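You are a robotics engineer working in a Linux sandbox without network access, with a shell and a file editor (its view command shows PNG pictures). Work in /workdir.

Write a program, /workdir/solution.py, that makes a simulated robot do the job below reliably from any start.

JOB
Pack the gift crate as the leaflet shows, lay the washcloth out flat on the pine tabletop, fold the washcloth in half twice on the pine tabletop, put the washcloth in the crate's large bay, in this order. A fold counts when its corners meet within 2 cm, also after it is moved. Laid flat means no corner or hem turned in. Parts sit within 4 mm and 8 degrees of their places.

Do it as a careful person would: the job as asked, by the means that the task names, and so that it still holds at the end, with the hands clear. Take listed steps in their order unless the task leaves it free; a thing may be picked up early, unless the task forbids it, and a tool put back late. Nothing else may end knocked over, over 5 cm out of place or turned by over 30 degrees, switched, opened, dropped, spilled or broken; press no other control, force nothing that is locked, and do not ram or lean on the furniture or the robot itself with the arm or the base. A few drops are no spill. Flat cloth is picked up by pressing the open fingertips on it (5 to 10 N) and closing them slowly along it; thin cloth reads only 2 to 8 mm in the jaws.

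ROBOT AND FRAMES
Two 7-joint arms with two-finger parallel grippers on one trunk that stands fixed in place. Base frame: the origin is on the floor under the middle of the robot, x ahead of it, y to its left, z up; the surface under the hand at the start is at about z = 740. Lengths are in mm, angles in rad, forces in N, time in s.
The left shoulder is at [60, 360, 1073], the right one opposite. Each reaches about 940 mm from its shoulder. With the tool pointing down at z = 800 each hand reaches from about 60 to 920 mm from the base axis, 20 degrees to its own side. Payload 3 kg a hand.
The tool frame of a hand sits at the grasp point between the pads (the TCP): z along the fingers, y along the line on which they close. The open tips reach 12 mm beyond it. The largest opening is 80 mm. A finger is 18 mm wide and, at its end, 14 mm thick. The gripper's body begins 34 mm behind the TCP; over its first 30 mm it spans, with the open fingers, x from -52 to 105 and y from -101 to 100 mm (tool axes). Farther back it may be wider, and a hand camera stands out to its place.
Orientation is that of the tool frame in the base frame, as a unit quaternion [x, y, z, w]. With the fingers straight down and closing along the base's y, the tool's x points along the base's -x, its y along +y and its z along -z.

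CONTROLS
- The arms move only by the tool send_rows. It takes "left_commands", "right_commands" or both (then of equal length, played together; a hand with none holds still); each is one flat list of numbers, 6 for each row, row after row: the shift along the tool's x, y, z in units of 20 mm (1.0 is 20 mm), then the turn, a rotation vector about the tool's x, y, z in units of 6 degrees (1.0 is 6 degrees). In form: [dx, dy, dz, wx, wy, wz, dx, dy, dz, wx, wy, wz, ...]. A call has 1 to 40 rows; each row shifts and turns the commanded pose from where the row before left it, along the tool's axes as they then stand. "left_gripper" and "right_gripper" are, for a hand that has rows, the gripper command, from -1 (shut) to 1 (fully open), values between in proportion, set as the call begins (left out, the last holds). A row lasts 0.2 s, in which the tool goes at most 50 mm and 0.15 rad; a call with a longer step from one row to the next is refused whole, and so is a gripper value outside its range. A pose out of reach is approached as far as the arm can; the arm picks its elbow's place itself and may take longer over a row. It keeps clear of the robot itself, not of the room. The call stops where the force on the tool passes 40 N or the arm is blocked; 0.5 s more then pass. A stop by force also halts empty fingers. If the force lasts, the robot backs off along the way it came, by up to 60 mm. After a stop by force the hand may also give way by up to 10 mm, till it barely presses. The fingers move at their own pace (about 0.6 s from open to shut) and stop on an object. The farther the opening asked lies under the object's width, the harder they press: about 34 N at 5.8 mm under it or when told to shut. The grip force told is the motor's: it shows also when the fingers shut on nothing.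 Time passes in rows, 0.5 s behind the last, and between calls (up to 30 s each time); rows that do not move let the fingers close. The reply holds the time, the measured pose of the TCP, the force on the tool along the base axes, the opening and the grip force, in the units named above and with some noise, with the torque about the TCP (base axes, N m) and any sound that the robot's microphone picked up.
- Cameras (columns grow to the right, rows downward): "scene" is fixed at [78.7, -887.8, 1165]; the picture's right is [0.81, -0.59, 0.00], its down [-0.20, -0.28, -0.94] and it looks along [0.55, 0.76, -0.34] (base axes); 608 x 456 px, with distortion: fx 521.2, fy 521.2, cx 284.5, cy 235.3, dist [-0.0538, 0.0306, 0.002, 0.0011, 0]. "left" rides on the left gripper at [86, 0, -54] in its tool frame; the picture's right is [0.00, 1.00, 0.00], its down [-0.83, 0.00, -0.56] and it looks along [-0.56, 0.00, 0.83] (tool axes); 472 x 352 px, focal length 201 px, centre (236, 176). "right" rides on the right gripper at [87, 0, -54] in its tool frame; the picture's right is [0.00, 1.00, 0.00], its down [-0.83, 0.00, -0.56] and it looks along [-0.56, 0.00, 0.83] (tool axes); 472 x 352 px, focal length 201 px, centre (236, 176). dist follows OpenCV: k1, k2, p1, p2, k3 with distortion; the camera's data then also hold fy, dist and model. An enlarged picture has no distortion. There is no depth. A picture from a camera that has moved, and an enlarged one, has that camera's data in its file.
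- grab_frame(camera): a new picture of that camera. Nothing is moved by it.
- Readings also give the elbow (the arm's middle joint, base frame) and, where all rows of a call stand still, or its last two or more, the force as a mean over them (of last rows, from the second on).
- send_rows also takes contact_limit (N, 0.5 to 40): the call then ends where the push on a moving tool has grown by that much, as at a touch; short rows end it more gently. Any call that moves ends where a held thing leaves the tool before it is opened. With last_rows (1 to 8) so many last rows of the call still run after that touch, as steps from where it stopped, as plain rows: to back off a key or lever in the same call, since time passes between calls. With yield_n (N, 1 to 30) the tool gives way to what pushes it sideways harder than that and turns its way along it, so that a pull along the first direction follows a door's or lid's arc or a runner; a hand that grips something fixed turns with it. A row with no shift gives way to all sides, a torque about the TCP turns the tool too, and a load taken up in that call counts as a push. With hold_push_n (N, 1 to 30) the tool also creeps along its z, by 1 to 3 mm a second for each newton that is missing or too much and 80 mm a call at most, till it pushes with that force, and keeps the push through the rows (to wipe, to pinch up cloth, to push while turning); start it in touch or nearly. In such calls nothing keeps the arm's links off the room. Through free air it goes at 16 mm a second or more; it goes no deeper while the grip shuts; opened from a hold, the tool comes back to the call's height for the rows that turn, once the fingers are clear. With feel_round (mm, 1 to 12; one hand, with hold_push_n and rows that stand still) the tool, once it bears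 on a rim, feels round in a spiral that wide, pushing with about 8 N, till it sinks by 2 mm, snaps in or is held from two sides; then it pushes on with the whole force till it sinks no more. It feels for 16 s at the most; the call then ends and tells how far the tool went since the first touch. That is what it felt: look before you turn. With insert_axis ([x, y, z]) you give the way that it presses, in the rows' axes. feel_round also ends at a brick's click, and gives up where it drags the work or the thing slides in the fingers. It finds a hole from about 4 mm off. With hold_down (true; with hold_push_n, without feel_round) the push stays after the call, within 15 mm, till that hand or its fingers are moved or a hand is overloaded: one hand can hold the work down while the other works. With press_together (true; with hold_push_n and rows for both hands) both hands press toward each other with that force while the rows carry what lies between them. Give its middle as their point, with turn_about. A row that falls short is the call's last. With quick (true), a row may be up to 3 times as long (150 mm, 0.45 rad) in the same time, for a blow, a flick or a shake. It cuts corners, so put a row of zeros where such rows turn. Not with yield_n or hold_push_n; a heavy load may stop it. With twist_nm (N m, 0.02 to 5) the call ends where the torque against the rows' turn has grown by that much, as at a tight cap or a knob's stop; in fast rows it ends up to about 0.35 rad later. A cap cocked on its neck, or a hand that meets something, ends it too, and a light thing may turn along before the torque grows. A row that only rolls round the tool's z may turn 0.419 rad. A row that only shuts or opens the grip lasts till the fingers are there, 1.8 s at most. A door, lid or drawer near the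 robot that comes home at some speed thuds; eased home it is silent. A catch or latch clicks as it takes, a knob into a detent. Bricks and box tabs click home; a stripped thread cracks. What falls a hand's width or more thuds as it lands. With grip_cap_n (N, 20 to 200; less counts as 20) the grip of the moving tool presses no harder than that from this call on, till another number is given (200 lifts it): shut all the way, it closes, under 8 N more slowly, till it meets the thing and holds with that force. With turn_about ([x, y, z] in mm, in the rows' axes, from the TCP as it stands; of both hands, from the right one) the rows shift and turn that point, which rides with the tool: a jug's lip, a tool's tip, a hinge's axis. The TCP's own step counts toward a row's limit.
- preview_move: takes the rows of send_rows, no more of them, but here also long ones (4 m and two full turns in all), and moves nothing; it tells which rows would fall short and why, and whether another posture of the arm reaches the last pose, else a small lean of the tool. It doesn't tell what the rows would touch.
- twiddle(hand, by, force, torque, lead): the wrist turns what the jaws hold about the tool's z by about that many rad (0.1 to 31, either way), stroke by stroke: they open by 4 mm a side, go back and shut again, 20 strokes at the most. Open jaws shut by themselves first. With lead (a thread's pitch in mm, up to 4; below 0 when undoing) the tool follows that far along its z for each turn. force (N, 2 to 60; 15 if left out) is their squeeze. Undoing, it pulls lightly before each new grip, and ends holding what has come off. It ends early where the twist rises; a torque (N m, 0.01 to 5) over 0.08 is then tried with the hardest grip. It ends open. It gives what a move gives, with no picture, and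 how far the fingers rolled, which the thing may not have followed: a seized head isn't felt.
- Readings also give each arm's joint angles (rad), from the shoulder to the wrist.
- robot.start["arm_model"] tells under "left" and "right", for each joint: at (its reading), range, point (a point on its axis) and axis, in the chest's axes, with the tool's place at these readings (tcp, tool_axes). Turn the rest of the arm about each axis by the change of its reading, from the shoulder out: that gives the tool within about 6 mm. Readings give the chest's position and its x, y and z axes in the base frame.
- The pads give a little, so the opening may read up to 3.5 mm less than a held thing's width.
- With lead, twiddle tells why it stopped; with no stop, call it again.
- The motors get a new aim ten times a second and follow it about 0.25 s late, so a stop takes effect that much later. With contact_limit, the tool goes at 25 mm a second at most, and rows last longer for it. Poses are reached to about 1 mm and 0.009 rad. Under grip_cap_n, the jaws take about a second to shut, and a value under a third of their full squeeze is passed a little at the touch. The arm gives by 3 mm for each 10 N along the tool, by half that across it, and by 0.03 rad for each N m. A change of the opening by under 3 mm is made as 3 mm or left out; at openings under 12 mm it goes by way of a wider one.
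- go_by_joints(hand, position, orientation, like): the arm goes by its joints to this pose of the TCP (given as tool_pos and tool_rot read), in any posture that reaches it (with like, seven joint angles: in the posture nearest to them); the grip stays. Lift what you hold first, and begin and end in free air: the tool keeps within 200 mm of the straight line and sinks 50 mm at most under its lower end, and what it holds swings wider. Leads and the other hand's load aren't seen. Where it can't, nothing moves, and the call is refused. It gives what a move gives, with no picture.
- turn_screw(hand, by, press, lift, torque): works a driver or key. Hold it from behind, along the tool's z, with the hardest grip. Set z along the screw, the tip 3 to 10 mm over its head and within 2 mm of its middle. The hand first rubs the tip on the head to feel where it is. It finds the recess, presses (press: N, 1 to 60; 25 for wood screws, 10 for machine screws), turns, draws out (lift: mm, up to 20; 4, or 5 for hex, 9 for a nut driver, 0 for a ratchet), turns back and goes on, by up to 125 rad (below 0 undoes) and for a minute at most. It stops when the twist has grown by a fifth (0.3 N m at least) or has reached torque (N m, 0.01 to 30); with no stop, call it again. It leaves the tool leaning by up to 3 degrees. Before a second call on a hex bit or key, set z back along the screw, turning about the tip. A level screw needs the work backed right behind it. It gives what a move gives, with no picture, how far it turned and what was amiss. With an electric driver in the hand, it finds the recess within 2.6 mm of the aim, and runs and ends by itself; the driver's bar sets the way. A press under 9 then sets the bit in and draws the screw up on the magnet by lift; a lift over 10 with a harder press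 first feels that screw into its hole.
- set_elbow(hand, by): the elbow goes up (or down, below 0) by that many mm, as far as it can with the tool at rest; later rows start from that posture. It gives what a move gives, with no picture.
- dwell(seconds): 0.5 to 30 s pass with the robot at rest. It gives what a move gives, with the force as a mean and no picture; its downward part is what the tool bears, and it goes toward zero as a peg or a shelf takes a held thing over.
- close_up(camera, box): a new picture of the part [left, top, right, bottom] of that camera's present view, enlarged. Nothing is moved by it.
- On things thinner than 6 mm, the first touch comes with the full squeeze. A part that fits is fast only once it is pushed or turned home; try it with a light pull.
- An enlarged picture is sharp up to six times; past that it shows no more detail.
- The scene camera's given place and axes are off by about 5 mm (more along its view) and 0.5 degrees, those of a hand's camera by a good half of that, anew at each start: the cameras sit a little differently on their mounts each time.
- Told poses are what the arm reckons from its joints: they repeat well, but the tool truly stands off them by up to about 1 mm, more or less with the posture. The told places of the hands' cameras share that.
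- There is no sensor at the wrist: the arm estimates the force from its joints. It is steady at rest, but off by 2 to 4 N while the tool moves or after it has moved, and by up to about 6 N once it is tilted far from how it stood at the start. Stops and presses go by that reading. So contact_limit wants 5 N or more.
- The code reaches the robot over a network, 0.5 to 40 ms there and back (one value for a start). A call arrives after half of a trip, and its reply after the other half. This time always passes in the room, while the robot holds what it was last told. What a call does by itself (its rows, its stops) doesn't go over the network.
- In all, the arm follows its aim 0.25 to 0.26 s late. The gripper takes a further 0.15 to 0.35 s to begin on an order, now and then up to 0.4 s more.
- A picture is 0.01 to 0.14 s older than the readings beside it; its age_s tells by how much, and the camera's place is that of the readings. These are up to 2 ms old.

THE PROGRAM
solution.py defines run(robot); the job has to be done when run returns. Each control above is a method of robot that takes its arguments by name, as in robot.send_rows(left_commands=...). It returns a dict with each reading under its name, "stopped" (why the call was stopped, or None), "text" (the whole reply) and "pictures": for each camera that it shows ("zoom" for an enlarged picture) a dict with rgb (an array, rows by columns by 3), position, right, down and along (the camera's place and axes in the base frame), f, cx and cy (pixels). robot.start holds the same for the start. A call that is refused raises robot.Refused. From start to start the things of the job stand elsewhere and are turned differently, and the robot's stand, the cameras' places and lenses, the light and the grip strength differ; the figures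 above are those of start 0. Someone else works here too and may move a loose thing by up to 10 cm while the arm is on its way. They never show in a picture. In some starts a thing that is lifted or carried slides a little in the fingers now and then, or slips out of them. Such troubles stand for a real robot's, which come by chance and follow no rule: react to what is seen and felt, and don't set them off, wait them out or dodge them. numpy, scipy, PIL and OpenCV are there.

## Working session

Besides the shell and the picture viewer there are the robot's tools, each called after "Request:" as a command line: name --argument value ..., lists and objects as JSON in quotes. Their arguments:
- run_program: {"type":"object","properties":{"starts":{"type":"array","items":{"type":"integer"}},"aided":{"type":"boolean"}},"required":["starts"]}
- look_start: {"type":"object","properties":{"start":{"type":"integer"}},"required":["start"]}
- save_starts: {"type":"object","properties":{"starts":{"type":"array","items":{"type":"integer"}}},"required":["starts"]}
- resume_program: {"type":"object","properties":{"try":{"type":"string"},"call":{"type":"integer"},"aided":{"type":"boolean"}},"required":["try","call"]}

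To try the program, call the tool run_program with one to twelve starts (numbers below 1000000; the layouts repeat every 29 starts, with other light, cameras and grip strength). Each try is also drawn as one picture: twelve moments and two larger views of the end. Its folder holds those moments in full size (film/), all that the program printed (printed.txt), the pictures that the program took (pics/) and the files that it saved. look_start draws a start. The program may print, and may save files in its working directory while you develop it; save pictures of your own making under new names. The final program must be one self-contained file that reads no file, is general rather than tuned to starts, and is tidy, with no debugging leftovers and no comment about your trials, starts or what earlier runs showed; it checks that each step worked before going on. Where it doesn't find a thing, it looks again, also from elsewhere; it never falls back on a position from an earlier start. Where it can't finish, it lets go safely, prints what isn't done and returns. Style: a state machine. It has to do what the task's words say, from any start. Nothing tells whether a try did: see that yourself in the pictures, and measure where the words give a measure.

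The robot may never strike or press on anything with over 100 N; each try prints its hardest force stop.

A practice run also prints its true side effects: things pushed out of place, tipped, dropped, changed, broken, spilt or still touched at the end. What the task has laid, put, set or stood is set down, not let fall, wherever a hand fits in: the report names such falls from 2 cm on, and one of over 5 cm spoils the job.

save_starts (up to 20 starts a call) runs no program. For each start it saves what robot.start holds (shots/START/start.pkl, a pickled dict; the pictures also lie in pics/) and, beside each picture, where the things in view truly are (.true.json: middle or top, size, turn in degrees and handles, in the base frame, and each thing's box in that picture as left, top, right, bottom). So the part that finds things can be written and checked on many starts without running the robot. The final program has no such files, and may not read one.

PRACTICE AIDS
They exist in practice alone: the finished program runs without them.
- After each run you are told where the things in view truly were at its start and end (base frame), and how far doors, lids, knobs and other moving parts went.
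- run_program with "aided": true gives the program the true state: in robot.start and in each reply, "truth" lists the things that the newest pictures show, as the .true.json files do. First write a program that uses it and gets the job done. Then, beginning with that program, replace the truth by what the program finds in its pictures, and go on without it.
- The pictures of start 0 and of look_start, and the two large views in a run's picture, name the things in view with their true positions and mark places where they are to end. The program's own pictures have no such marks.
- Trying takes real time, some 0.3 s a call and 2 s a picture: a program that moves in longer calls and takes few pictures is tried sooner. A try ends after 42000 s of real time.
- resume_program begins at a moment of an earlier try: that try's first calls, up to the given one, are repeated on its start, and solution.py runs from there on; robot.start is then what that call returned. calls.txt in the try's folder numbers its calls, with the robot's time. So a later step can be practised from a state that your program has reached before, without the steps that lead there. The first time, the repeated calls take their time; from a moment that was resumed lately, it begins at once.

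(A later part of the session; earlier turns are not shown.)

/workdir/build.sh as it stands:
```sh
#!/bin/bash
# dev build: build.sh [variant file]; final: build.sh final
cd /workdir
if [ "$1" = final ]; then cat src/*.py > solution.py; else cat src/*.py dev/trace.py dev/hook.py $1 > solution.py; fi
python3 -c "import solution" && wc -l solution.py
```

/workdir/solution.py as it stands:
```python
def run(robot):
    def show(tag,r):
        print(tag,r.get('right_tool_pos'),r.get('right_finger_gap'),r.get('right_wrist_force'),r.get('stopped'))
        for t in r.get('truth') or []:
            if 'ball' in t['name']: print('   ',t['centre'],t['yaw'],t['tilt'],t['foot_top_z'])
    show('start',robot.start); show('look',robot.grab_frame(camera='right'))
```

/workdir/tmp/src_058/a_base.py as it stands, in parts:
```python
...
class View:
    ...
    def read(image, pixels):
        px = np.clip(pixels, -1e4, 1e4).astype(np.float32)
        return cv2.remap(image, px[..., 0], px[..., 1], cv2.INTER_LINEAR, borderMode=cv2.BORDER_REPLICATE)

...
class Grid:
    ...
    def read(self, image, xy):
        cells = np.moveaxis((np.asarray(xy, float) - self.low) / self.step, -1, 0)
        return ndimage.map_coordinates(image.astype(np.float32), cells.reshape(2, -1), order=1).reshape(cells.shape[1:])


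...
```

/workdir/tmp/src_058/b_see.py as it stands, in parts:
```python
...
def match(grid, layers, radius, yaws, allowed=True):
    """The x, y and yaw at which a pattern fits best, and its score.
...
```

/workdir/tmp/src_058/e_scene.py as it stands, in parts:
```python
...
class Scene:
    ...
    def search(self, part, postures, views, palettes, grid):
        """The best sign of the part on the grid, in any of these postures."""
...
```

Request:
resume_program --try "060_start450" --call 128 --aided true

```text
start 450: the program ran to its end; ended at 260 s after 1 calls; force stops 0; side effects: gift green is still touched; picture: runs/061_start450/film.png
truly, at the start (base frame, mm): crate divider middle [701.0, -72.0, 771.0], turned -6.0 degrees; bubble bath bottle middle [739.0, -204.0, 782.0], turned 50.0 degrees; lip balm middle [652.0, -136.0, 769.0], turned -178.0 degrees; guest soap middle [831.0, -220.0, 760.0], turned 45.0 degrees; gift ball middle [540.0, -236.0, 765.0], turned -83.0 degrees; gift ball middle [660.0, -221.0, 765.0], turned -6.0 degrees; gift ball middle [823.0, -139.0, 765.0], turned -85.0 degrees; washcloth middle [687.0, 403.0, 759.0], its own corners [[701.0, 491.0, 743.0], [626.0, 417.0, 743.0], [715.0, 227.0, 743.0], [791.0, 433.0, 744.0]], 37% lying open; pine tabletop top [798.0, 140.0, 740.0], turned -90.0 degrees; crate's large bay top [642.0, 75.0, 745.0], turned -90.0 degrees; pine gift crate middle [706.0, 75.0, 760.0], turned -90.0 degrees
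truly, at the end (base frame, mm): crate divider middle [738.0, 68.0, 772.0], turned 90.0 degrees; bubble bath bottle middle [833.0, 133.0, 806.0], turned 140.0 degrees; lip balm middle [833.0, 83.0, 793.0], turned -177.0 degrees; guest soap middle [835.0, 16.0, 784.0], turned 90.0 degrees; gift ball middle [540.0, -236.0, 765.0], turned -83.0 degrees; gift ball middle [773.0, 67.0, 789.0], turned -111.0 degrees; gift ball middle [771.0, 2.0, 793.0], turned -39.0 degrees; washcloth middle [687.0, 403.0, 759.0], its own corners [[701.0, 491.0, 743.0], [626.0, 417.0, 743.0], [715.0, 227.0, 743.0], [791.0, 433.0, 744.0]], 37% lying open; pine tabletop top [798.0, 140.0, 740.0], turned -90.0 degrees; crate's large bay top [641.0, 68.0, 745.0], turned -90.0 degrees; pine gift crate middle [706.0, 68.0, 760.0], turned -90.0 degrees; divider rest middle [701.0, -72.0, 749.0], turned -96.0 degrees; leaflet middle [982.0, -50.0, 873.0], turned -90.0 degrees; leaflet middle [972.0, 140.0, 531.0], turned -90.0 degrees
truly, parts that move: light switch rocker turns from -7 (shut) to 7 (open) degrees: 7 at the start, 7 to 7 on the way, 7 at the end
start [774.5, 5.1, 797.2] 47.1 [0.8, -0.7, 0.1] stopped in row 10 (right hand): the force on the tool changed by as much as was asked; the commanded pose now lies on the row's line, as far along as the tool got
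    [540.0, -236.0, 765.0] -83.0 0 [740.0, 791.0]
    [773.0, 67.0, 789.0] -111.0 0 [764.0, 815.0]
    [771.0, 2.0, 793.0] -39.0 0 [767.0, 818.0]
look None None None None
    [540.0, -236.0, 765.0] -83.0 0 [740.0, 791.0]
    [773.0, 67.0, 789.0] -111.0 0 [764.0, 815.0]
    [771.0, 2.0, 793.0] -39.0 0 [767.0, 818.0]
```

Request:
resume_program --try "060_start450" --call 149 --aided true

```text
start 450: the program ran to its end; ended at 308 s after 1 calls; force stops 0; side effects: none; picture: runs/062_start450/film.png
truly, at the start (base frame, mm): crate divider middle [701.0, -72.0, 771.0], turned -6.0 degrees; bubble bath bottle middle [739.0, -204.0, 782.0], turned 50.0 degrees; lip balm middle [652.0, -136.0, 769.0], turned -178.0 degrees; guest soap middle [831.0, -220.0, 760.0], turned 45.0 degrees; gift ball middle [540.0, -236.0, 765.0], turned -83.0 degrees; gift ball middle [660.0, -221.0, 765.0], turned -6.0 degrees; gift ball middle [823.0, -139.0, 765.0], turned -85.0 degrees; washcloth middle [687.0, 403.0, 759.0], its own corners [[701.0, 491.0, 743.0], [626.0, 417.0, 743.0], [715.0, 227.0, 743.0], [791.0, 433.0, 744.0]], 37% lying open; pine tabletop top [798.0, 140.0, 740.0], turned -90.0 degrees; crate's large bay top [642.0, 75.0, 745.0], turned -90.0 degrees; pine gift crate middle [706.0, 75.0, 760.0], turned -90.0 degrees
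truly, at the end (base frame, mm): crate divider middle [738.0, 68.0, 772.0], turned 90.0 degrees; bubble bath bottle middle [833.0, 133.0, 806.0], turned 140.0 degrees; lip balm middle [833.0, 83.0, 793.0], turned -177.0 degrees; guest soap middle [835.0, 15.0, 784.0], turned 90.0 degrees; gift ball middle [773.0, 130.0, 789.0], turned -67.0 degrees; gift ball middle [773.0, 67.0, 789.0], turned -111.0 degrees; gift ball middle [773.0, 4.0, 791.0], turned -38.0 degrees; washcloth middle [687.0, 403.0, 759.0], its own corners [[701.0, 491.0, 743.0], [626.0, 417.0, 743.0], [715.0, 227.0, 743.0], [791.0, 433.0, 744.0]], 37% lying open; pine tabletop top [798.0, 140.0, 740.0], turned -90.0 degrees; crate's large bay top [641.0, 68.0, 745.0], turned -90.0 degrees; pine gift crate middle [706.0, 68.0, 760.0], turned -90.0 degrees; divider rest middle [701.0, -72.0, 749.0], turned -96.0 degrees; leaflet middle [982.0, -50.0, 873.0], turned -90.0 degrees
start [766.7, 51.7, 978.5] 80.0 [0.1, 0.1, 0.6] None
    [773.0, 130.0, 789.0] -67.0 0 [764.0, 815.0]
    [773.0, 67.0, 789.0] -111.0 0 [764.0, 815.0]
    [773.0, 4.0, 791.0] -38.0 8 [762.0, 819.0]
look None None None None
    [773.0, 130.0, 789.0] -67.0 0 [764.0, 815.0]
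    [773.0, 67.0, 789.0] -111.0 0 [764.0, 815.0]
    [773.0, 4.0, 791.0] -38.0 8 [762.0, 819.0]
```

```bash
cd /workdir; cat > dev/t1.py <<'EOF'
import re,glob,sys,numpy as np
rows=[]
for r in sys.argv[1:]:
  for f in sorted(glob.glob(f'runs/{r}_start*/printed.txt')):
    L=open(f).read().split('\n'); plan=None
    for i,l in enumerate(L):
        m=re.match(r'PLAN (\w+ ball) Ball (\w+) (\S+) \S+ (\S+) -> (\S+) \S+ True',l)
        if l.startswith('PLAN'): plan=m and m.groups(); i0=i
        if plan and l.startswith('DEPTH'):
            seat=np.array(re.search(r'True \[(.*)\]',L[i0]).group(1).split(),float)
            j=next((k for k in range(i,len(L)) if L[k].startswith('PLAN')),len(L))
            def B(a,b): return [(np.array(eval(x.group(1))),int(x.group(2))) for x in (re.search(r'~ gift ball (\[.*\]) y\S+ t(\d+)',q) for q in L[a:b]) if x and np.linalg.norm(np.array(eval(x.group(1)))[:2]-seat[:2])<12]
            b=B(i0,j); hov=[p for p,t in b if 798<p[2]<830]
            if b and hov: rows.append((np.linalg.norm((hov[-1]-b[-1][0])[:2]),f[5:-12],plan,l.split()[-1],b[-1][0][2],b[-1][1]))
rows.sort(key=lambda r:-r[0]); print(len(rows),np.histogram([r[0] for r in rows],[0,.5,1.2,1.9,2.5,3.1,9])[0])
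for r in rows[:14]: print(round(r[0],1),*r[1:])
print('tilted',[(r[1],r[4],r[5]) for r in rows if r[5]>1])
EOF
python3 dev/t1.py 026 030 041 042 047; python3 dev/t1.py 054 055 059; grep -n 'class RoundPart' -A135 src/c_things.py | cut -d- -f2-; cat dev/v2.py
```

```text
111 [31 65  9  5  1  0]
2.8 042_start311 ('pink ball', 'left', '-10.0', '-134', '-134') 23.0 789 0
2.2 030_start259 ('blue ball', 'right', '-10.0', '30', '179') 26.4 789 0
2.2 030_start259 ('blue ball', 'right', '-10.0', '30', '179') 26.3 789 0
2.2 041_start307 ('pink ball', 'right', '-10.0', '90', '225') 25.4 789 0
2.2 047_start379 ('pink ball', 'right', '-10.0', '90', '224') 23.9 789 0
2.2 047_start392 ('green ball', 'right', '10.0', '75', '45') 23.0 789 0
1.4 030_start258 ('green ball', 'right', '0.0', '-45', '-45') 24.0 789 0
1.4 041_start101 ('pink ball', 'left', '-10.0', '-136', '-136') 23.1 789 0
1.4 042_start241 ('green ball', 'right', '0.0', '-90', '-45') 23.7 789 0
1.4 042_start251 ('green ball', 'right', '-20.0', '-45', '-45') 24.1 789 0
1.4 042_start307 ('pink ball', 'right', '-10.0', '90', '225') 24.1 789 0
1.4 047_start379 ('green ball', 'right', '-20.0', '-45', '-46') 24.0 789 0
1.4 047_start380 ('green ball', 'right', '-20.0', '-15', '-45') 24.2 789 0
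1.4 047_start389 ('pink ball', 'right', '-30.0', '90', '134') 23.6 789 0
tilted [('030_start254', np.int64(790), 5), ('030_start254', np.int64(790), 5)]
64 [17 34  9  4  0  0]
2.2 054_start392 ('green ball', 'right', '10.0', '90', '45') 23.0 789 0
2.2 054_start392 ('pink ball', 'left', '-10.0', '-135', '-135') 26.6 789 0
2.2 054_start392 ('pink ball', 'left', '-10.0', '-135', '-135') 23.9 789 0
2.0 059_start247 ('green ball', 'right', '10.0', '15', '45') 24.0 789 0
1.4 054_start241 ('blue ball', 'right', '-10.0', '195', '194') 24.1 789 0
1.4 054_start245 ('green ball', 'right', '-20.0', '-75', '-45') 23.9 789 0
1.4 054_start245 ('pink ball', 'right', '-30.0', '105', '135') 23.9 789 0
1.4 054_start311 ('pink ball', 'left', '-10.0', '-135', '-135') 22.8 789 0
1.4 054_start392 ('blue ball', 'right', '20.0', '120', '15') 23.9 789 0
1.4 059_start241 ('green ball', 'right', '0.0', '105', '135') 23.8 789 0
1.4 059_start243 ('blue ball', 'right', '-10.0', '75', '180') 29.2 789 0
1.4 059_start243 ('blue ball', 'right', '-10.0', '75', '180') 29.0 789 0
1.4 059_start247 ('pink ball', 'left', '-10.0', '-150', '-135') 24.1 789 0
1.0 054_start241 ('green ball', 'right', '0.0', '-90', '-47') 23.7 789 0
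tilted [('054_start251', np.int64(790), 5)]
147:class RoundPart(Part):
    barrels = ()        # (radius, from, to) of its upright walls
    marks = ()          # (radius, height) of the lines that run round it

    @property
    def half(self):
        return self.radius, self.radius

    @property
    def grips(self):
        return [(yaw, 2 * self.radius, 0.0) for yaw in range(0, 360, 15)]

    def solids(self, spot):
        return [Solid(spot, (0, 0), (radius, radius), top, radius) for radius, _, top in self.barrels]

    def outline(self, eye):
        toward, far = bearing(eye), np.linalg.norm(eye[:2])
        sweep = 360 if eye[2] > self.height else 160
        lines = [ring((0, 0), self.barrels[-1][0] - 0.3, self.height, sweep // 18, toward - sweep / 2, sweep)]
        if far > 2 * self.radius:
            lines += [ring((0, 0), radius, height, 10, toward - 65, 130) for radius, height in self.marks]
            for (radius, low, high), side in itertools.product(self.barrels, (-1, 1)):
                flank = radius * heading(toward + side * np.degrees(np.arccos(radius / far)))
                lines.append(strokes([np.r_[flank, low], np.r_[flank, high]], 5.0, trim=2.0))
        return np.vstack(lines)


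class Bottle(RoundPart):
    radius, height, grip_height, lying_grip, squeeze = 17.0, 84.0, 54.0, 22.0, 5.0
    barrels = (17.0, 0.0, 60.0), (11.2, 70.0, 84.0)
    marks = (17.0, 0.5), (17.0, 14.0), (17.0, 48.0)
    swatches = [("white", (0, 0, 83))] * 2 + [("orange", np.r_[13 * heading(turn), 58]) for turn in range(0, 360, 90)]

    def pattern(self):
        return (84, "white", disc(0, 9, 0.6)), (84, "white", disc(15, 20, -0.4)), (62, "orange", disc(11, 16, 0.6))

    def lying_pattern(self):
        return ((28, "orange", stripe(-40, -30, 10, 0.25)), (28, "white", stripe(-24, 2, 10, 0.4)),
                (28, "orange", stripe(8, 22, 10, 0.25)), (24, "white", stripe(30, 40, 7, 0.3)),
                (24, "white", patch((42, 17), 0, (6, 12), -0.6)), (28, "white", stripe(8, 22, 10, -0.2)))


class Balm(RoundPart):
    radius, height, grip_height, lying_grip = 9.7, 58.0, 46.0, 16.5
    barrels = (9.5, 0.0, 32.0), (9.7, 32.0, 58.0)
    marks = (9.5, 0.3), (9.7, 32.0)
    swatches = ("white", (0, 0, 56)), ("red", (0, 0, 8))

    def pattern(self):
        return ((58, "white", disc(0, 8, 0.8)), (58, "white", disc(13, 19, -0.8)), (8, "red", disc(0, 9, 0.6)),
                (50, "orange", disc(11, 18, -0.6)))

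    def lying_pattern(self):
        return ((14, "red", stripe(-27, 1, 6, 0.55)), (14, "white", stripe(5, 27, 6, 0.45)),
                (14, "white", patch((29, 10), 0, (5, 11), -0.3)), (14, "red", patch((29, 10), 0, (5, 11), -0.6)))


class Ball(RoundPart):
    radius, height, grip_height, lying_grip, squeeze, steady = 24.0, 51.0, 31.5, 28.0, 4.5, 16.0
    DOME, BAND = 23.0, 4.0      # the radius of its halves and half the width of the band between them

    def __init__(self, colour, seat):
        super().__init__(colour + " ball", seat)
        self.colour = colour
        self.swatches = [(colour, np.r_[12 * heading(turn), 28]) for turn in range(0, 360, 90)]

    def pattern(self):
        return (25.5, self.colour, disc(0, 21, 1.0)), (25.5, self.colour, disc(28, 36, -0.8))

    def solids(self, spot):
        return [Solid(spot, (0, 0), self.half, self.height, self.radius, self.DOME)]

    def outline(self, eye):
        middle = UP * self.height / 2
        far = np.linalg.norm(eye - middle)
        circle = ring((0, 0), self.radius * np.sqrt(1 - (self.radius / far) ** 2), self.radius ** 2 / far, 36)
        return middle + circle @ axes_round(eye - middle)

    def band_axis(self, views, middle):
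        """The near edge of the band round its middle shows as a dark line."""
        turns = [Rotation.from_euler("yz", (tilt, yaw), degrees=True).as_matrix() for tilt in range(0, 91, 3)
                 for yaw in np.linspace(0, 360, 1 + int(120 * np.sin(np.radians(tilt))), endpoint=False)]
        circles = np.einsum("nij,kj->nki", turns, ring((0, 0), self.radius - 0.5, 0.0, 60)[:, 0])
        axes, scores = np.array(turns)[..., 2], 0.0
        for view in views:
            back, far = unit(view.pos - middle), np.linalg.norm(view.pos - middle)
            seams = circles + (axes * np.sign(axes @ back)[:, None])[:, None] * self.BAND
            dark = view.sample(middle + seams, dark_lines(view, view.f / far))
            scores = scores + np.sum(dark * (seams @ back > 0.5 * self.radius), 1)
        return axes[np.argmax(scores)]

    def body(self, axis):
        """Points all over it, from the band's middle; the flat foot lies opposite the axis."""
        profile = [(self.DOME * np.cos(angle), self.DOME * np.sin(angle) + self.BAND * np.sign(angle))
                   for angle in np.radians(np.linspace(-60.5, 89, 18))]
        return np.vstack([ring((0, 0), radius, height, 40)[:, 0] for radius, height in profile]) @ axes_round(axis)

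    def fit_body(self, views, middle, axis):
        """The band's middle and the share of the outline that fits."""
        sights = [(view, tones(view), silhouette(self.body(axis), view.pos - middle, 0.0)) for view in views]
        return fit_outline(sights, lambda trial, _, own: own + trial, middle, (5.0, 3.0, 1.6), 8.0)


class Soap(Part):
    half, radius, height, grip_height, lying_grip = (28.0, 12.0), 30.0, 40.0, 34.0, 22.0
    grips = (0, 24.0, 0.0), (180, 24.0, 0.0), (90, 56.0, 4.0), (270, 56.0, 4.0)
    yaws = tuple(range(0, 180, 10))
    swatches = ("pale", (-21, 0, 38)), ("pale", (21, 0, 38))
    sure_score, steady, reversible = 0.55, 11.0, True
    BAND, EDGE = 12.0, 3.0

    def pattern(self):
        return ((40, "pale", patch((26, 10), 0, (-99, 0), 1.85)), (40, "pale", patch((10, 10), 0, (-99, 0), -1.3)),
                (40, "pale", patch(self.half, 0, (2, 8), -0.7)))

    def lying_pattern(self):
        return ((24, "pale", patch((18, 26), 0, (-99, 0), 1.85)), (24, "pale", patch((18, 10), 0, (-99, 0), -1.3)),
                (24, "pale", patch((20, 28), 0, (2, 8), -0.7)))

    def solids(self, spot):
        return [Solid(spot, (0, 0), self.half, self.height, self.EDGE)]

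    def outline(self, eye):
        core = np.vstack([rectangle((0, 0), np.subtract(self.half, self.EDGE), height)
                          for height in (self.EDGE, self.height - self.EDGE)])
        lines = [silhouette(core, eye, self.EDGE)]
        face = np.sign(eye[1]) * self.half[1]
        for x in (-self.BAND, self.BAND):
            if eye[2] > self.height + 0.3 * abs(eye[1]):
                lines.append(strokes([(x, -10, self.height), (x, 10, self.height)], 2.5))
            if abs(eye[1]) > 0.3 * eye[2]:
                lines.append(strokes([(x, face, 3), (x, face, self.height - 3)]))
        return np.vstack(lines)


class Divider(Part):
def pack_only(J):
    f=J.check_crate
    def check_crate():
        f(); return J.finish
    J.check_crate=check_crate
def variant(J,n):
    pack_only(J)
```

```bash
cd /workdir && ./build.sh final && cmp solution.py tmp/sol_058.py && echo same && wc -l solution.py
```

```text
2555 solution.py
same
2555 solution.py
```

```bash
cd /workdir && cat src/f_pack.py
```

```text
# ---------------------------------------------------------------- packing the crate

class Packer:
    """The steps that bring one part after another to its seat."""
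    SEARCH = [np.zeros(2)] * 2 + [radius * heading(angle) for radius, step in ((1.3, 90), (2.5, 45))
                                  for angle in range(0, 360, step)]
    WIGGLE = 3.2                    # how far an end of the divider may be off its slot

    def __init__(self, scene):
        self.scene, self.arms, self.crate = scene, scene.arms, scene.crate
        self.move = self.hold = None
        self.first_gap = 0.0    # of the jaws, as they took the part
        self.doubted = None     # the part for whose sake the crate was last looked for anew

    def next_part(self):
        return next((part for part in self.scene.parts if not part.packed), None)

    def ways(self, part):
        """Kinds of transfer that bring the part nearer to its seat, from the most direct to the most roundabout."""
        scene, posture = self.scene, part.posture
        bodies = scene.bodies(but=part)
        if posture is part:
            spots = [spot for spot in scene.free_spots(part, True, 1) if np.linalg.norm((spot - part.spot)[:2]) > 15]
            direct = Transfer.level(part, [self.crate.spot_of(part.seat)], bodies, final=True)
            aside = Transfer.level(part, spots or scene.free_spots(part, False, 2), bodies)
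            yield from (aside, direct) if part.may_lean(part.spot) else (direct, aside)
        else:
            free = scene.free_spots(part)
            yield Transfer.righting(posture, part.spot, free, bodies)
            if part.reversible:
                part.spot = part.spot + (0, 0, 180, 0)
                yield Transfer.righting(posture, part.spot, free, bodies)
            tilt = 90.0 * (posture.tilt > 100)
            if tilt:
                yield Transfer.righting(posture, part.spot, free[:3], bodies, tilt)
            turned = (spot + (0, 0, yaw, 0) for spot in free for yaw in (90, 270, 0, 180))
            handy = (spot for spot in turned if any(Transfer.righting(posture, spot, [spot], bodies, tilt)))
            yield Transfer.level(posture, list(itertools.islice(handy, 4)), bodies)
        if any(grips_at(hand, posture, part.spot, scene.fixtures()) for hand in HANDS):
            for neighbour in sorted(scene.loose(but=part),
                                    key=lambda thing: np.linalg.norm((thing.spot - part.spot)[:2])):
                if neighbour.spot[3] == 0:
                    yield Transfer.level(neighbour.posture, scene.free_spots(neighbour, True)[-3:],
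                                         scene.bodies(but=neighbour))

    def plan(self):
        """Choose the next transfer, if there is one."""
        choices = (min(ways, key=lambda way: way.cost, default=None) for ways in self.ways(self.next_part()))
        self.move = next(filter(None, choices), None)
        return self.move

    def nudge(self):
        """Press the shut fingers on the next part and draw it out of a place where no grip fits."""
        part, scene = self.next_part(), self.scene
        hand, bodies = scene.nearer_hand(part.spot), scene.bodies(but=part)
        top, skin = placed(UP * part.posture.height, part.spot), Gripper.skin(0)
        hull = placed(strokes(rectangle((0, 0), part.posture.half, 14.0), 8.0, closed=True)[:, 0], part.spot)
        walls = [body for body in bodies if body.distance(at(part.spot, part.spot[3])) > 1]
        way = max((np.r_[30 * heading(angle), 0.0] for angle in range(0, 360, 15)),
                  key=lambda way: clearance(hull + way, walls).min() - 99 * (~scene.table.holds(hull + 2 * way)).any())
        poses = [leaned_to_reach(hand, Pose(top + UP * TIP - way / 4, yaw, heading(yaw) * pitch))
                 for yaw in allowed_yaws(hand, top, bearing(way), 30) for pitch in (0, -20)]

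        def room(pose):
            return min(clearance(pose.shifted(way * share).place(skin), bodies).min() for share in (0, 0.5, 1))

        def merit(pose):
            return min(room(pose), 3) + abs(pose.rot[:, 1] @ unit(way)) - np.linalg.norm(pose.lean) / 20

        press = max(poses, key=merit)
        if room(press) < 0.5:
            raise Trouble(f"no finger fits to the {part.name}")
        scene.park(other(hand))
        scene.travel(hand, press.shifted(UP * 20), gap=0)
        part.upset = True
        if self.arms.move({hand: press.shifted(UP * -10)}, step=3, contact_limit=6):
            press = self.arms.pose(hand).shifted(UP * -3.5)
            self.arms.move({hand: [press, press.shifted(way)]}, step=4)
        self.arms.move({hand: self.arms.pose(hand).shifted(UP * 50)}, step=15)

    def sight_part(self):
        """Measure the part anew from just above it."""
        part, hand = self.move.part, self.move.hand
        view = self.arms.look(hand, placed(part.hull(15.0), part.spot))
        spot, share = part.measure([view], part.spot, self.scene.screens(hand, but=part), (7.0, 4.0, 2.0, 1.2))
        moved = np.linalg.norm(spot[:2] - part.spot[:2]) + abs(spot[2] - part.spot[2]) / 3
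        palette = colours(view, self.scene.white[hand])
        if moved > 8 or share < 0.8 * part.sure_share or part.shows_at(view, palette, spot) < 0.25:
            raise Trouble(f"the {part.name} is not where it was")
        part.spot = spot

    def take_pose(self):
        move = self.move
        return grip_pose(move.part, move.part.spot, move.take.yaw + move.part.spot[2] - move.start[2], move.pitch)

    def pick(self):
        part, hand, arms = self.move.part, self.move.hand, self.arms
        self.scene.park(other(hand))
        above = self.take_pose().raised_to(part.spot[3] + part.height + 32)
        self.scene.travel(hand, above, gap=self.move.take_gap, rest=1)
        self.sight_part()
        if isinstance(part, Divider) and box_distance(part.spot[:2] - self.crate.spot[:2], Crate.HALF) > 0:
            self.scene.rest = part.rest()
        take = self.take_pose()
        if arms.move({hand: [take.raised_to(part.spot[3] + part.height + 20), take]}, step=5, contact_limit=9):
            raise Trouble(f"the fingers met something above the {part.name}")
        arms.shut(hand, self.move.width - part.upright.squeeze, part.upright.grip_n)
        self.first_gap = arms.gap(hand)
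        self.hold = Hold(Hold.of(part.spot, take).rot, Hold.of(part.spot, arms.pose(hand)).pos * [1, 0, 1])
        self.check_grip()
        arms.move({hand: arms.pose(hand).shifted(UP * 22)}, step=11)
        self.check_grip(1.2)

    def holding(self):
        return (self.hold is not None and self.arms.grip_force(self.move.hand) > 3
                and -4.5 < self.arms.gap(self.move.hand) - self.move.width < 3.0)

    def check_grip(self, give=np.inf):
        """Jaws that have closed by more than `give` since they took the part have it by their tips only."""
        if not self.holding() or self.first_gap - self.arms.gap(self.move.hand) > give:
            raise Trouble(f"the {self.move.part.name} is not firmly in the jaws")

    def held(self, points):
        """Points of the held part in the base frame."""
        return self.arms.pose(self.move.hand).place(self.hold.in_tool(points))

    def held_spot(self):
        foot, ahead = self.held([(0, 0, 0), (1, 0, 0)])
        return np.r_[foot[:2], bearing(ahead - foot), foot[2] - TABLE_Z]

    def pose_over(self, spot, height, like):
        """The pose near `like` that holds the part upright over the spot, with its foot at this height."""
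        yaw = bearing((like.rot @ self.hold.rot)[:, 0])
        if len(self.move.part.yaws) > 1:
            yaw += wrap(spot[2] - yaw, 180)
        return self.hold.pose_for(np.r_[spot[:2], yaw, height], like.yaw)

    def seat_pose(self, height, offset=(0.0, 0.0)):
        spot = self.crate.spot_of(self.move.part.seat + np.r_[offset, 0.0, 0.0])
        return self.pose_over(spot, height, self.move.leave)

    def carry_to(self, pose):
        part = self.move.part
        self.scene.travel(self.move.hand, pose, self.hold.in_tool(part.hull()), but=part, step=30, rest=1)
        self.check_grip()

    def carry(self):
        part, hand = self.move.part, self.move.hand
        self.carry_to(self.seat_pose(Crate.RIM + 16))
        self.check_grip(1.4)
        if not self.scene.sight_crate(hand, 5.0, part.solids(self.held_spot())) and part is not self.doubted:
            self.doubted = part
            raise Trouble("the crate does not show where it was")

    def lower(self, pose):
        """Feel down toward the pose; returns how high the part's foot then is."""
        self.arms.move({self.move.hand: pose}, step=3, contact_limit=8)
        return self.held_spot()[3]

    def slanted(self, height, rise, along, right, left):
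        """The pose with the divider's right end this high, its left end `rise` higher, each so far off its slot."""
        half, pose = self.move.part.half[0], self.seat_pose(height, (right, along))
        pivot = placed((self.move.part.seat[0] + right, along - half, height), self.crate.spot)
        turn = Rotation.from_rotvec(about_z(self.crate.spot[2]) @ (rise, 0, right - left) / (2 * half)).as_matrix()
        return Pose.from_matrix(pivot + turn @ (pose.pos - pivot), turn @ pose.rot, pose.yaw)

    def ease_in(self):
        """The slots leave the divider a millimetre: wiggle its right end in, move it to the wall, then the left end."""
        wiggle = itertools.cycle((self.WIGGLE, -self.WIGGLE))
        stops = [(height, 17, 3.0, next(wiggle), 0) for height in np.linspace(45, 33, 8)]
        stops += [(31, 17, along, next(wiggle), 0) for along in np.linspace(2.0, -3.0, 5)] + [(29, 17, -4.0, 0, 0)]
        stops += [(29, rise, -5.0, 0, next(wiggle)) for rise in np.linspace(16, 3, 8)]
        self.arms.move({self.move.hand: self.slanted(48, 17, 3.0, 0, 0)}, step=8)
        if self.arms.move({self.move.hand: [self.slanted(*stop) for stop in stops]}, step=1.3, contact_limit=14):
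            raise Trouble("the divider has jammed")
        self.crate.spot = self.crate.spot_of(np.array([0.0, -4.5, 0.0, 0.0]))      # the wall gives way

    def insert(self):
        part, hand, seat = self.move.part, self.move.hand, self.move.part.seat
        hover, offsets = Crate.INSERT + 12, self.SEARCH
        if isinstance(part, Divider):
            self.ease_in()
            hover, offsets = 26.0, self.SEARCH[:2]
        for attempt, offset in enumerate(offsets):
            self.arms.move({hand: self.seat_pose(hover, offset)}, step=8)
            depth = self.lower(self.seat_pose(seat[3] - 6, offset))
            self.check_grip()
            if not seat[3] - 4 < depth < Crate.INSERT + 11:
                break       # nothing is under it, or something other than the insert
            if depth < seat[3] + (8.5 if attempt else 2):       # it may have slid down in the jaws
                self.release(self.move.leave_gap)
                part.spot, part.packed = self.crate.spot_of(seat), True
                return
            hover = depth + 12
        raise Trouble(f"the {part.name} does not go in")

    def set_down(self):
        """Leave the part at a spot on its way."""
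        part, leave = self.move.part, self.move.leave
        self.carry_to(leave.shifted(UP * 22))
        self.lower(leave.shifted(UP * -8))
        self.check_grip()
        if self.arms.pose(self.move.hand).pos[2] > leave.pos[2] + 14:
            raise Trouble(f"something is under the {part.name}")
        self.release(self.move.leave_gap)
        part.spot, part.upright.upset = self.move.goal, part is not part.upright or part.may_lean(self.move.start)

    def release(self, gap):
        hand, top = self.move.hand, self.held(self.move.part.hull())[:, 2].max() - TABLE_Z
        self.arms.wait(hand, gap=max(gap, 13.0))
        self.hold = None
        self.arms.move({hand: self.arms.pose(hand).raised_to(top + 32)}, step=15)

    def put_back(self):
        """Stand what the hand still holds where it was taken from, and lift the hand clear."""
        if self.move is None:
            return
        part, hand = self.move.part, self.move.hand
        part.upright.upset = True
        try:
            if self.holding():
                self.carry_to(self.pose_over(part.spot, part.spot[3] + 30, self.move.take))
                self.lower(self.pose_over(part.spot, part.spot[3] - 8, self.move.take))
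        finally:
            if self.hold is not None:
                if self.holding():
                    self.lower(self.arms.pose(hand).raised_to(part.grip_height - 4))
                part.spot = np.r_[self.held_spot()[:3], part.spot[3]]
                self.release(self.move.width + Transfer.SEAT_PLAY)
            self.move = None

    def review_seats(self):
        """See that the packed parts stand in their pockets; one that does not counts as loose again."""
        scene, crate = self.scene, self.crate
        area = np.vstack([crate.insert_hull(), crate.insert_hull() + UP * 60])
        views = [scene.view_of("right", area, turn, 240) for turn in (170, 20)]
        scene.sight_crate("right", 7.0)
        palettes = [colours(view, scene.white["right"]) for view in views]
        for part in [part for part in scene.parts if part.packed and type(part) in Crate.POCKETS]:
            seat = crate.spot_of(part.seat)
            _, share = part.measure(views, seat, crate.contents(but=part) + crate.solids(), (3.0, 2.0, 1.2))
            if share < 0.3 or max(part.shows_at(view, palette, seat) for view, palette in zip(views, palettes)) < 0.4:
                part.packed, part.upset = False, True


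class Handover:
    """Stands a fallen divider up: the right hand tilts it by one shoulder's edges, the left takes the other's faces."""
    Pinch = collections.namedtuple("Pinch", "cost end hold pose gap")

    def __init__(self, scene):
        self.scene, self.arms, self.divider = scene, scene.arms, scene.divider
        self.pinch = None

    @staticmethod
    def pose(hand, hold, frame):
        return hold.pose_in(*frame, np.mean(yaw_range(hand, frame[1])))

    @staticmethod
    def ease(hand, pose):
        """How much reach and wrist turn a pose leaves; below zero the arm cannot take it."""
        low, high = yaw_range(hand, pose.pos)
        return min(reach_left(hand, pose), pose.yaw - low, high - pose.yaw)

    def meeting(self):
        """The divider's frame where the hands meet: well above the table, its tab tilted half way to the left."""
        return FallenDivider.frame((290 + self.scene.crate.spot[0] / 2, 0.0, 0.0, 170.0, 45.0, 0.0))

    def pinches(self):
        """The edge grips that fit, with the camera outward; the deeper the fingertips get, the better."""
        bodies, lying = self.scene.bodies(but=self.divider), FallenDivider.frame(self.divider.spot)
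        for end, along, pitch, depth, play in itertools.product((-1, 1), range(48, 89, 8), (-30, -15, 0, 15, 30),
                                                                (12.0, 8.0, 4.0, 1.5, 0.0), (14.0, 7.0)):
            cos, sin = heading(pitch)
            hold = Hold.by((end * along, depth - TIP * cos - 9 * abs(sin), Divider.SHOULDER / 2),
                           (end * cos, sin, 0), (-end * sin, cos, 0))
            pose, gap = self.pose("right", hold, lying), Divider.SHOULDER + play
            ease = min(self.ease("right", pose), self.ease("right", self.pose("right", hold, self.meeting())))
            if ease > 0 and depth >= abs(pitch) / 4 and along + 3 * min(pitch, 0) / 2 > 40:
                room = clearance(pose.place(Gripper.skin(gap, play)), bodies).min()
                if room > 0.5:
                    risk = 12 * np.exp(-room / 2.5) + 20 * np.exp(-depth / 3) + 6 * np.exp(-ease / 8) - play
                    yield self.Pinch(risk + abs(pitch) / 8 + abs(along - 64) / 16, end, hold, pose, gap)

    def holding(self):
        return abs(self.arms.gap("right") - Divider.SHOULDER) < 3 and self.arms.grip_force("right") > 3

    def carry_to(self, pose):
        self.scene.travel("right", pose, self.pinch.hold.in_tool(self.divider.hull()), but=self.divider, step=30)

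    def plan(self):
        self.pinch = min(self.pinches(), key=lambda pinch: pinch.cost, default=None)
        return self.pinch

    def lift(self):
        arms, pose, back = self.arms, self.pinch.pose, -self.pinch.pose.rot[:, 2]
        self.scene.park("left")
        self.scene.travel("right", pose.shifted(back * 40), gap=self.pinch.gap)
        if arms.move({"right": pose}, step=4, contact_limit=7):
            arms.move({"right": arms.pose("right").shifted(back * 1.5)})
        arms.shut("right", Divider.SHOULDER - self.divider.squeeze, self.divider.grip_n)
        if not self.holding():
            raise Trouble("the fallen divider is not in the jaws")
        arms.move({"right": arms.pose("right").shifted(UP * 50)}, step=10)
        self.carry_to(self.pose("right", self.pinch.hold, self.meeting()))

    def pass_on(self):
        """Give the divider to the left hand; returns that hand's hold and the transfer that stands it in the bay."""
        arms, divider, end = self.arms, self.divider, self.pinch.end
        hold = Hold.by((-65 * end, 0, Divider.SHOULDER - 6), (-end, 0, 0), -UP)
        take = self.pose("left", hold, self.meeting())
        self.scene.travel("left", take.shifted(take.rot[:, 2] * -110), gap=40)
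        if (arms.move({"left": take.shifted(take.rot[:, 2] * -35)}, step=25)
                or arms.move({"left": take}, step=4, contact_limit=7) or not self.holding()):
            raise Trouble("the left hand does not get to the divider")
        arms.shut("left", 0.0, divider.grip_n)
        if not 2.5 < arms.gap("left") < 8:
            raise Trouble("the left hand has missed the divider")
        arms.wait("right", gap=Divider.SHOULDER + 20)
        arms.move({"right": arms.pose("right").shifted(arms.pose("right").rot[:, 2] * -110)}, step=20)
        goals = [self.scene.crate.spot_of(np.r_[Crate.BAY, yaw, Crate.FLOOR]) for yaw in range(45, 360, 90)]
        leaves = [self.pose("left", hold, (about_z(goal[2]), at(goal, goal[3]))) for goal in goals]
        goal, leave = max(zip(goals, leaves),
                          key=lambda pair: min(self.ease("left", pair[1]), 20) - abs(pair[1].yaw - take.yaw) / 20)
        divider.spot, divider.posture, self.pinch = goal, divider, None
        grip = Grip(0.0, leave, 20.0)
        return hold, Transfer("left", divider, goal, (0.0, 2 * divider.half[1]), grip, grip)

    def lay_back(self):
        """Draw the left hand away, and lay the divider where it lay if the right hand still has it."""
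        arms, pinch, self.divider.upset = self.arms, self.pinch, True
        if not pinch:
            return
        if np.linalg.norm(arms.pose("left").pos - arms.pose("right").pos) < 260:
            arms.wait("left", gap=40)
            arms.move({"left": arms.pose("left").shifted(arms.pose("left").rot[:, 2] * -110)}, step=20)
        if self.holding():
            with contextlib.suppress(Trouble):
                self.carry_to(pinch.pose.shifted(UP * 25))
            arms.move({"right": arms.pose("right").raised_to(pinch.pose.pos[2] - TABLE_Z)}, step=3, contact_limit=8)
        self.divider.spot[:2] = arms.pose("right").place(pinch.hold.in_tool(FallenDivider.MIDDLE))[:2]
        self.pinch = None
        arms.wait("right", gap=pinch.gap)
        arms.move({"right": arms.pose("right").shifted(UP * 50)}, step=15)
```

```bash
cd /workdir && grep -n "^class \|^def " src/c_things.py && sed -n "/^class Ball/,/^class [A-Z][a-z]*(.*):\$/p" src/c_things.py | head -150
```

```text
5:class Solid:
19:class Table:
32:class Leaflet:
45:class Gripper:
76:def clearance(points, bodies):
80:def in_sight(view, outline, spot, bodies):
93:class Part:
147:class RoundPart(Part):
174:class Bottle(RoundPart):
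189:class Balm(RoundPart):
204:class Ball(RoundPart):
250:class Soap(Part):
282:class Divider(Part):
327:class Toppled(Part):
358:class ToppledBall(Toppled):
374:class FallenDivider:
436:def silhouette(corners, eye, rounding):
445:def leaflet_parts():
454:class Crate:
class Ball(RoundPart):
    radius, height, grip_height, lying_grip, squeeze, steady = 24.0, 51.0, 31.5, 28.0, 4.5, 16.0
    DOME, BAND = 23.0, 4.0      # the radius of its halves and half the width of the band between them

    def __init__(self, colour, seat):
        super().__init__(colour + " ball", seat)
        self.colour = colour
        self.swatches = [(colour, np.r_[12 * heading(turn), 28]) for turn in range(0, 360, 90)]

    def pattern(self):
        return (25.5, self.colour, disc(0, 21, 1.0)), (25.5, self.colour, disc(28, 36, -0.8))

    def solids(self, spot):
        return [Solid(spot, (0, 0), self.half, self.height, self.radius, self.DOME)]

    def outline(self, eye):
        middle = UP * self.height / 2
        far = np.linalg.norm(eye - middle)
        circle = ring((0, 0), self.radius * np.sqrt(1 - (self.radius / far) ** 2), self.radius ** 2 / far, 36)
        return middle + circle @ axes_round(eye - middle)

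    def band_axis(self, views, middle):
        """The near edge of the band round its middle shows as a dark line."""
        turns = [Rotation.from_euler("yz", (tilt, yaw), degrees=True).as_matrix() for tilt in range(0, 91, 3)
                 for yaw in np.linspace(0, 360, 1 + int(120 * np.sin(np.radians(tilt))), endpoint=False)]
        circles = np.einsum("nij,kj->nki", turns, ring((0, 0), self.radius - 0.5, 0.0, 60)[:, 0])
        axes, scores = np.array(turns)[..., 2], 0.0
        for view in views:
            back, far = unit(view.pos - middle), np.linalg.norm(view.pos - middle)
            seams = circles + (axes * np.sign(axes @ back)[:, None])[:, None] * self.BAND
            dark = view.sample(middle + seams, dark_lines(view, view.f / far))
            scores = scores + np.sum(dark * (seams @ back > 0.5 * self.radius), 1)
        return axes[np.argmax(scores)]

    def body(self, axis):
        """Points all over it, from the band's middle; the flat foot lies opposite the axis."""
        profile = [(self.DOME * np.cos(angle), self.DOME * np.sin(angle) + self.BAND * np.sign(angle))
                   for angle in np.radians(np.linspace(-60.5, 89, 18))]
        return np.vstack([ring((0, 0), radius, height, 40)[:, 0] for radius, height in profile]) @ axes_round(axis)

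    def fit_body(self, views, middle, axis):
        """The band's middle and the share of the outline that fits."""
        sights = [(view, tones(view), silhouette(self.body(axis), view.pos - middle, 0.0)) for view in views]
        return fit_outline(sights, lambda trial, _, own: own + trial, middle, (5.0, 3.0, 1.6), 8.0)


class Soap(Part):
```

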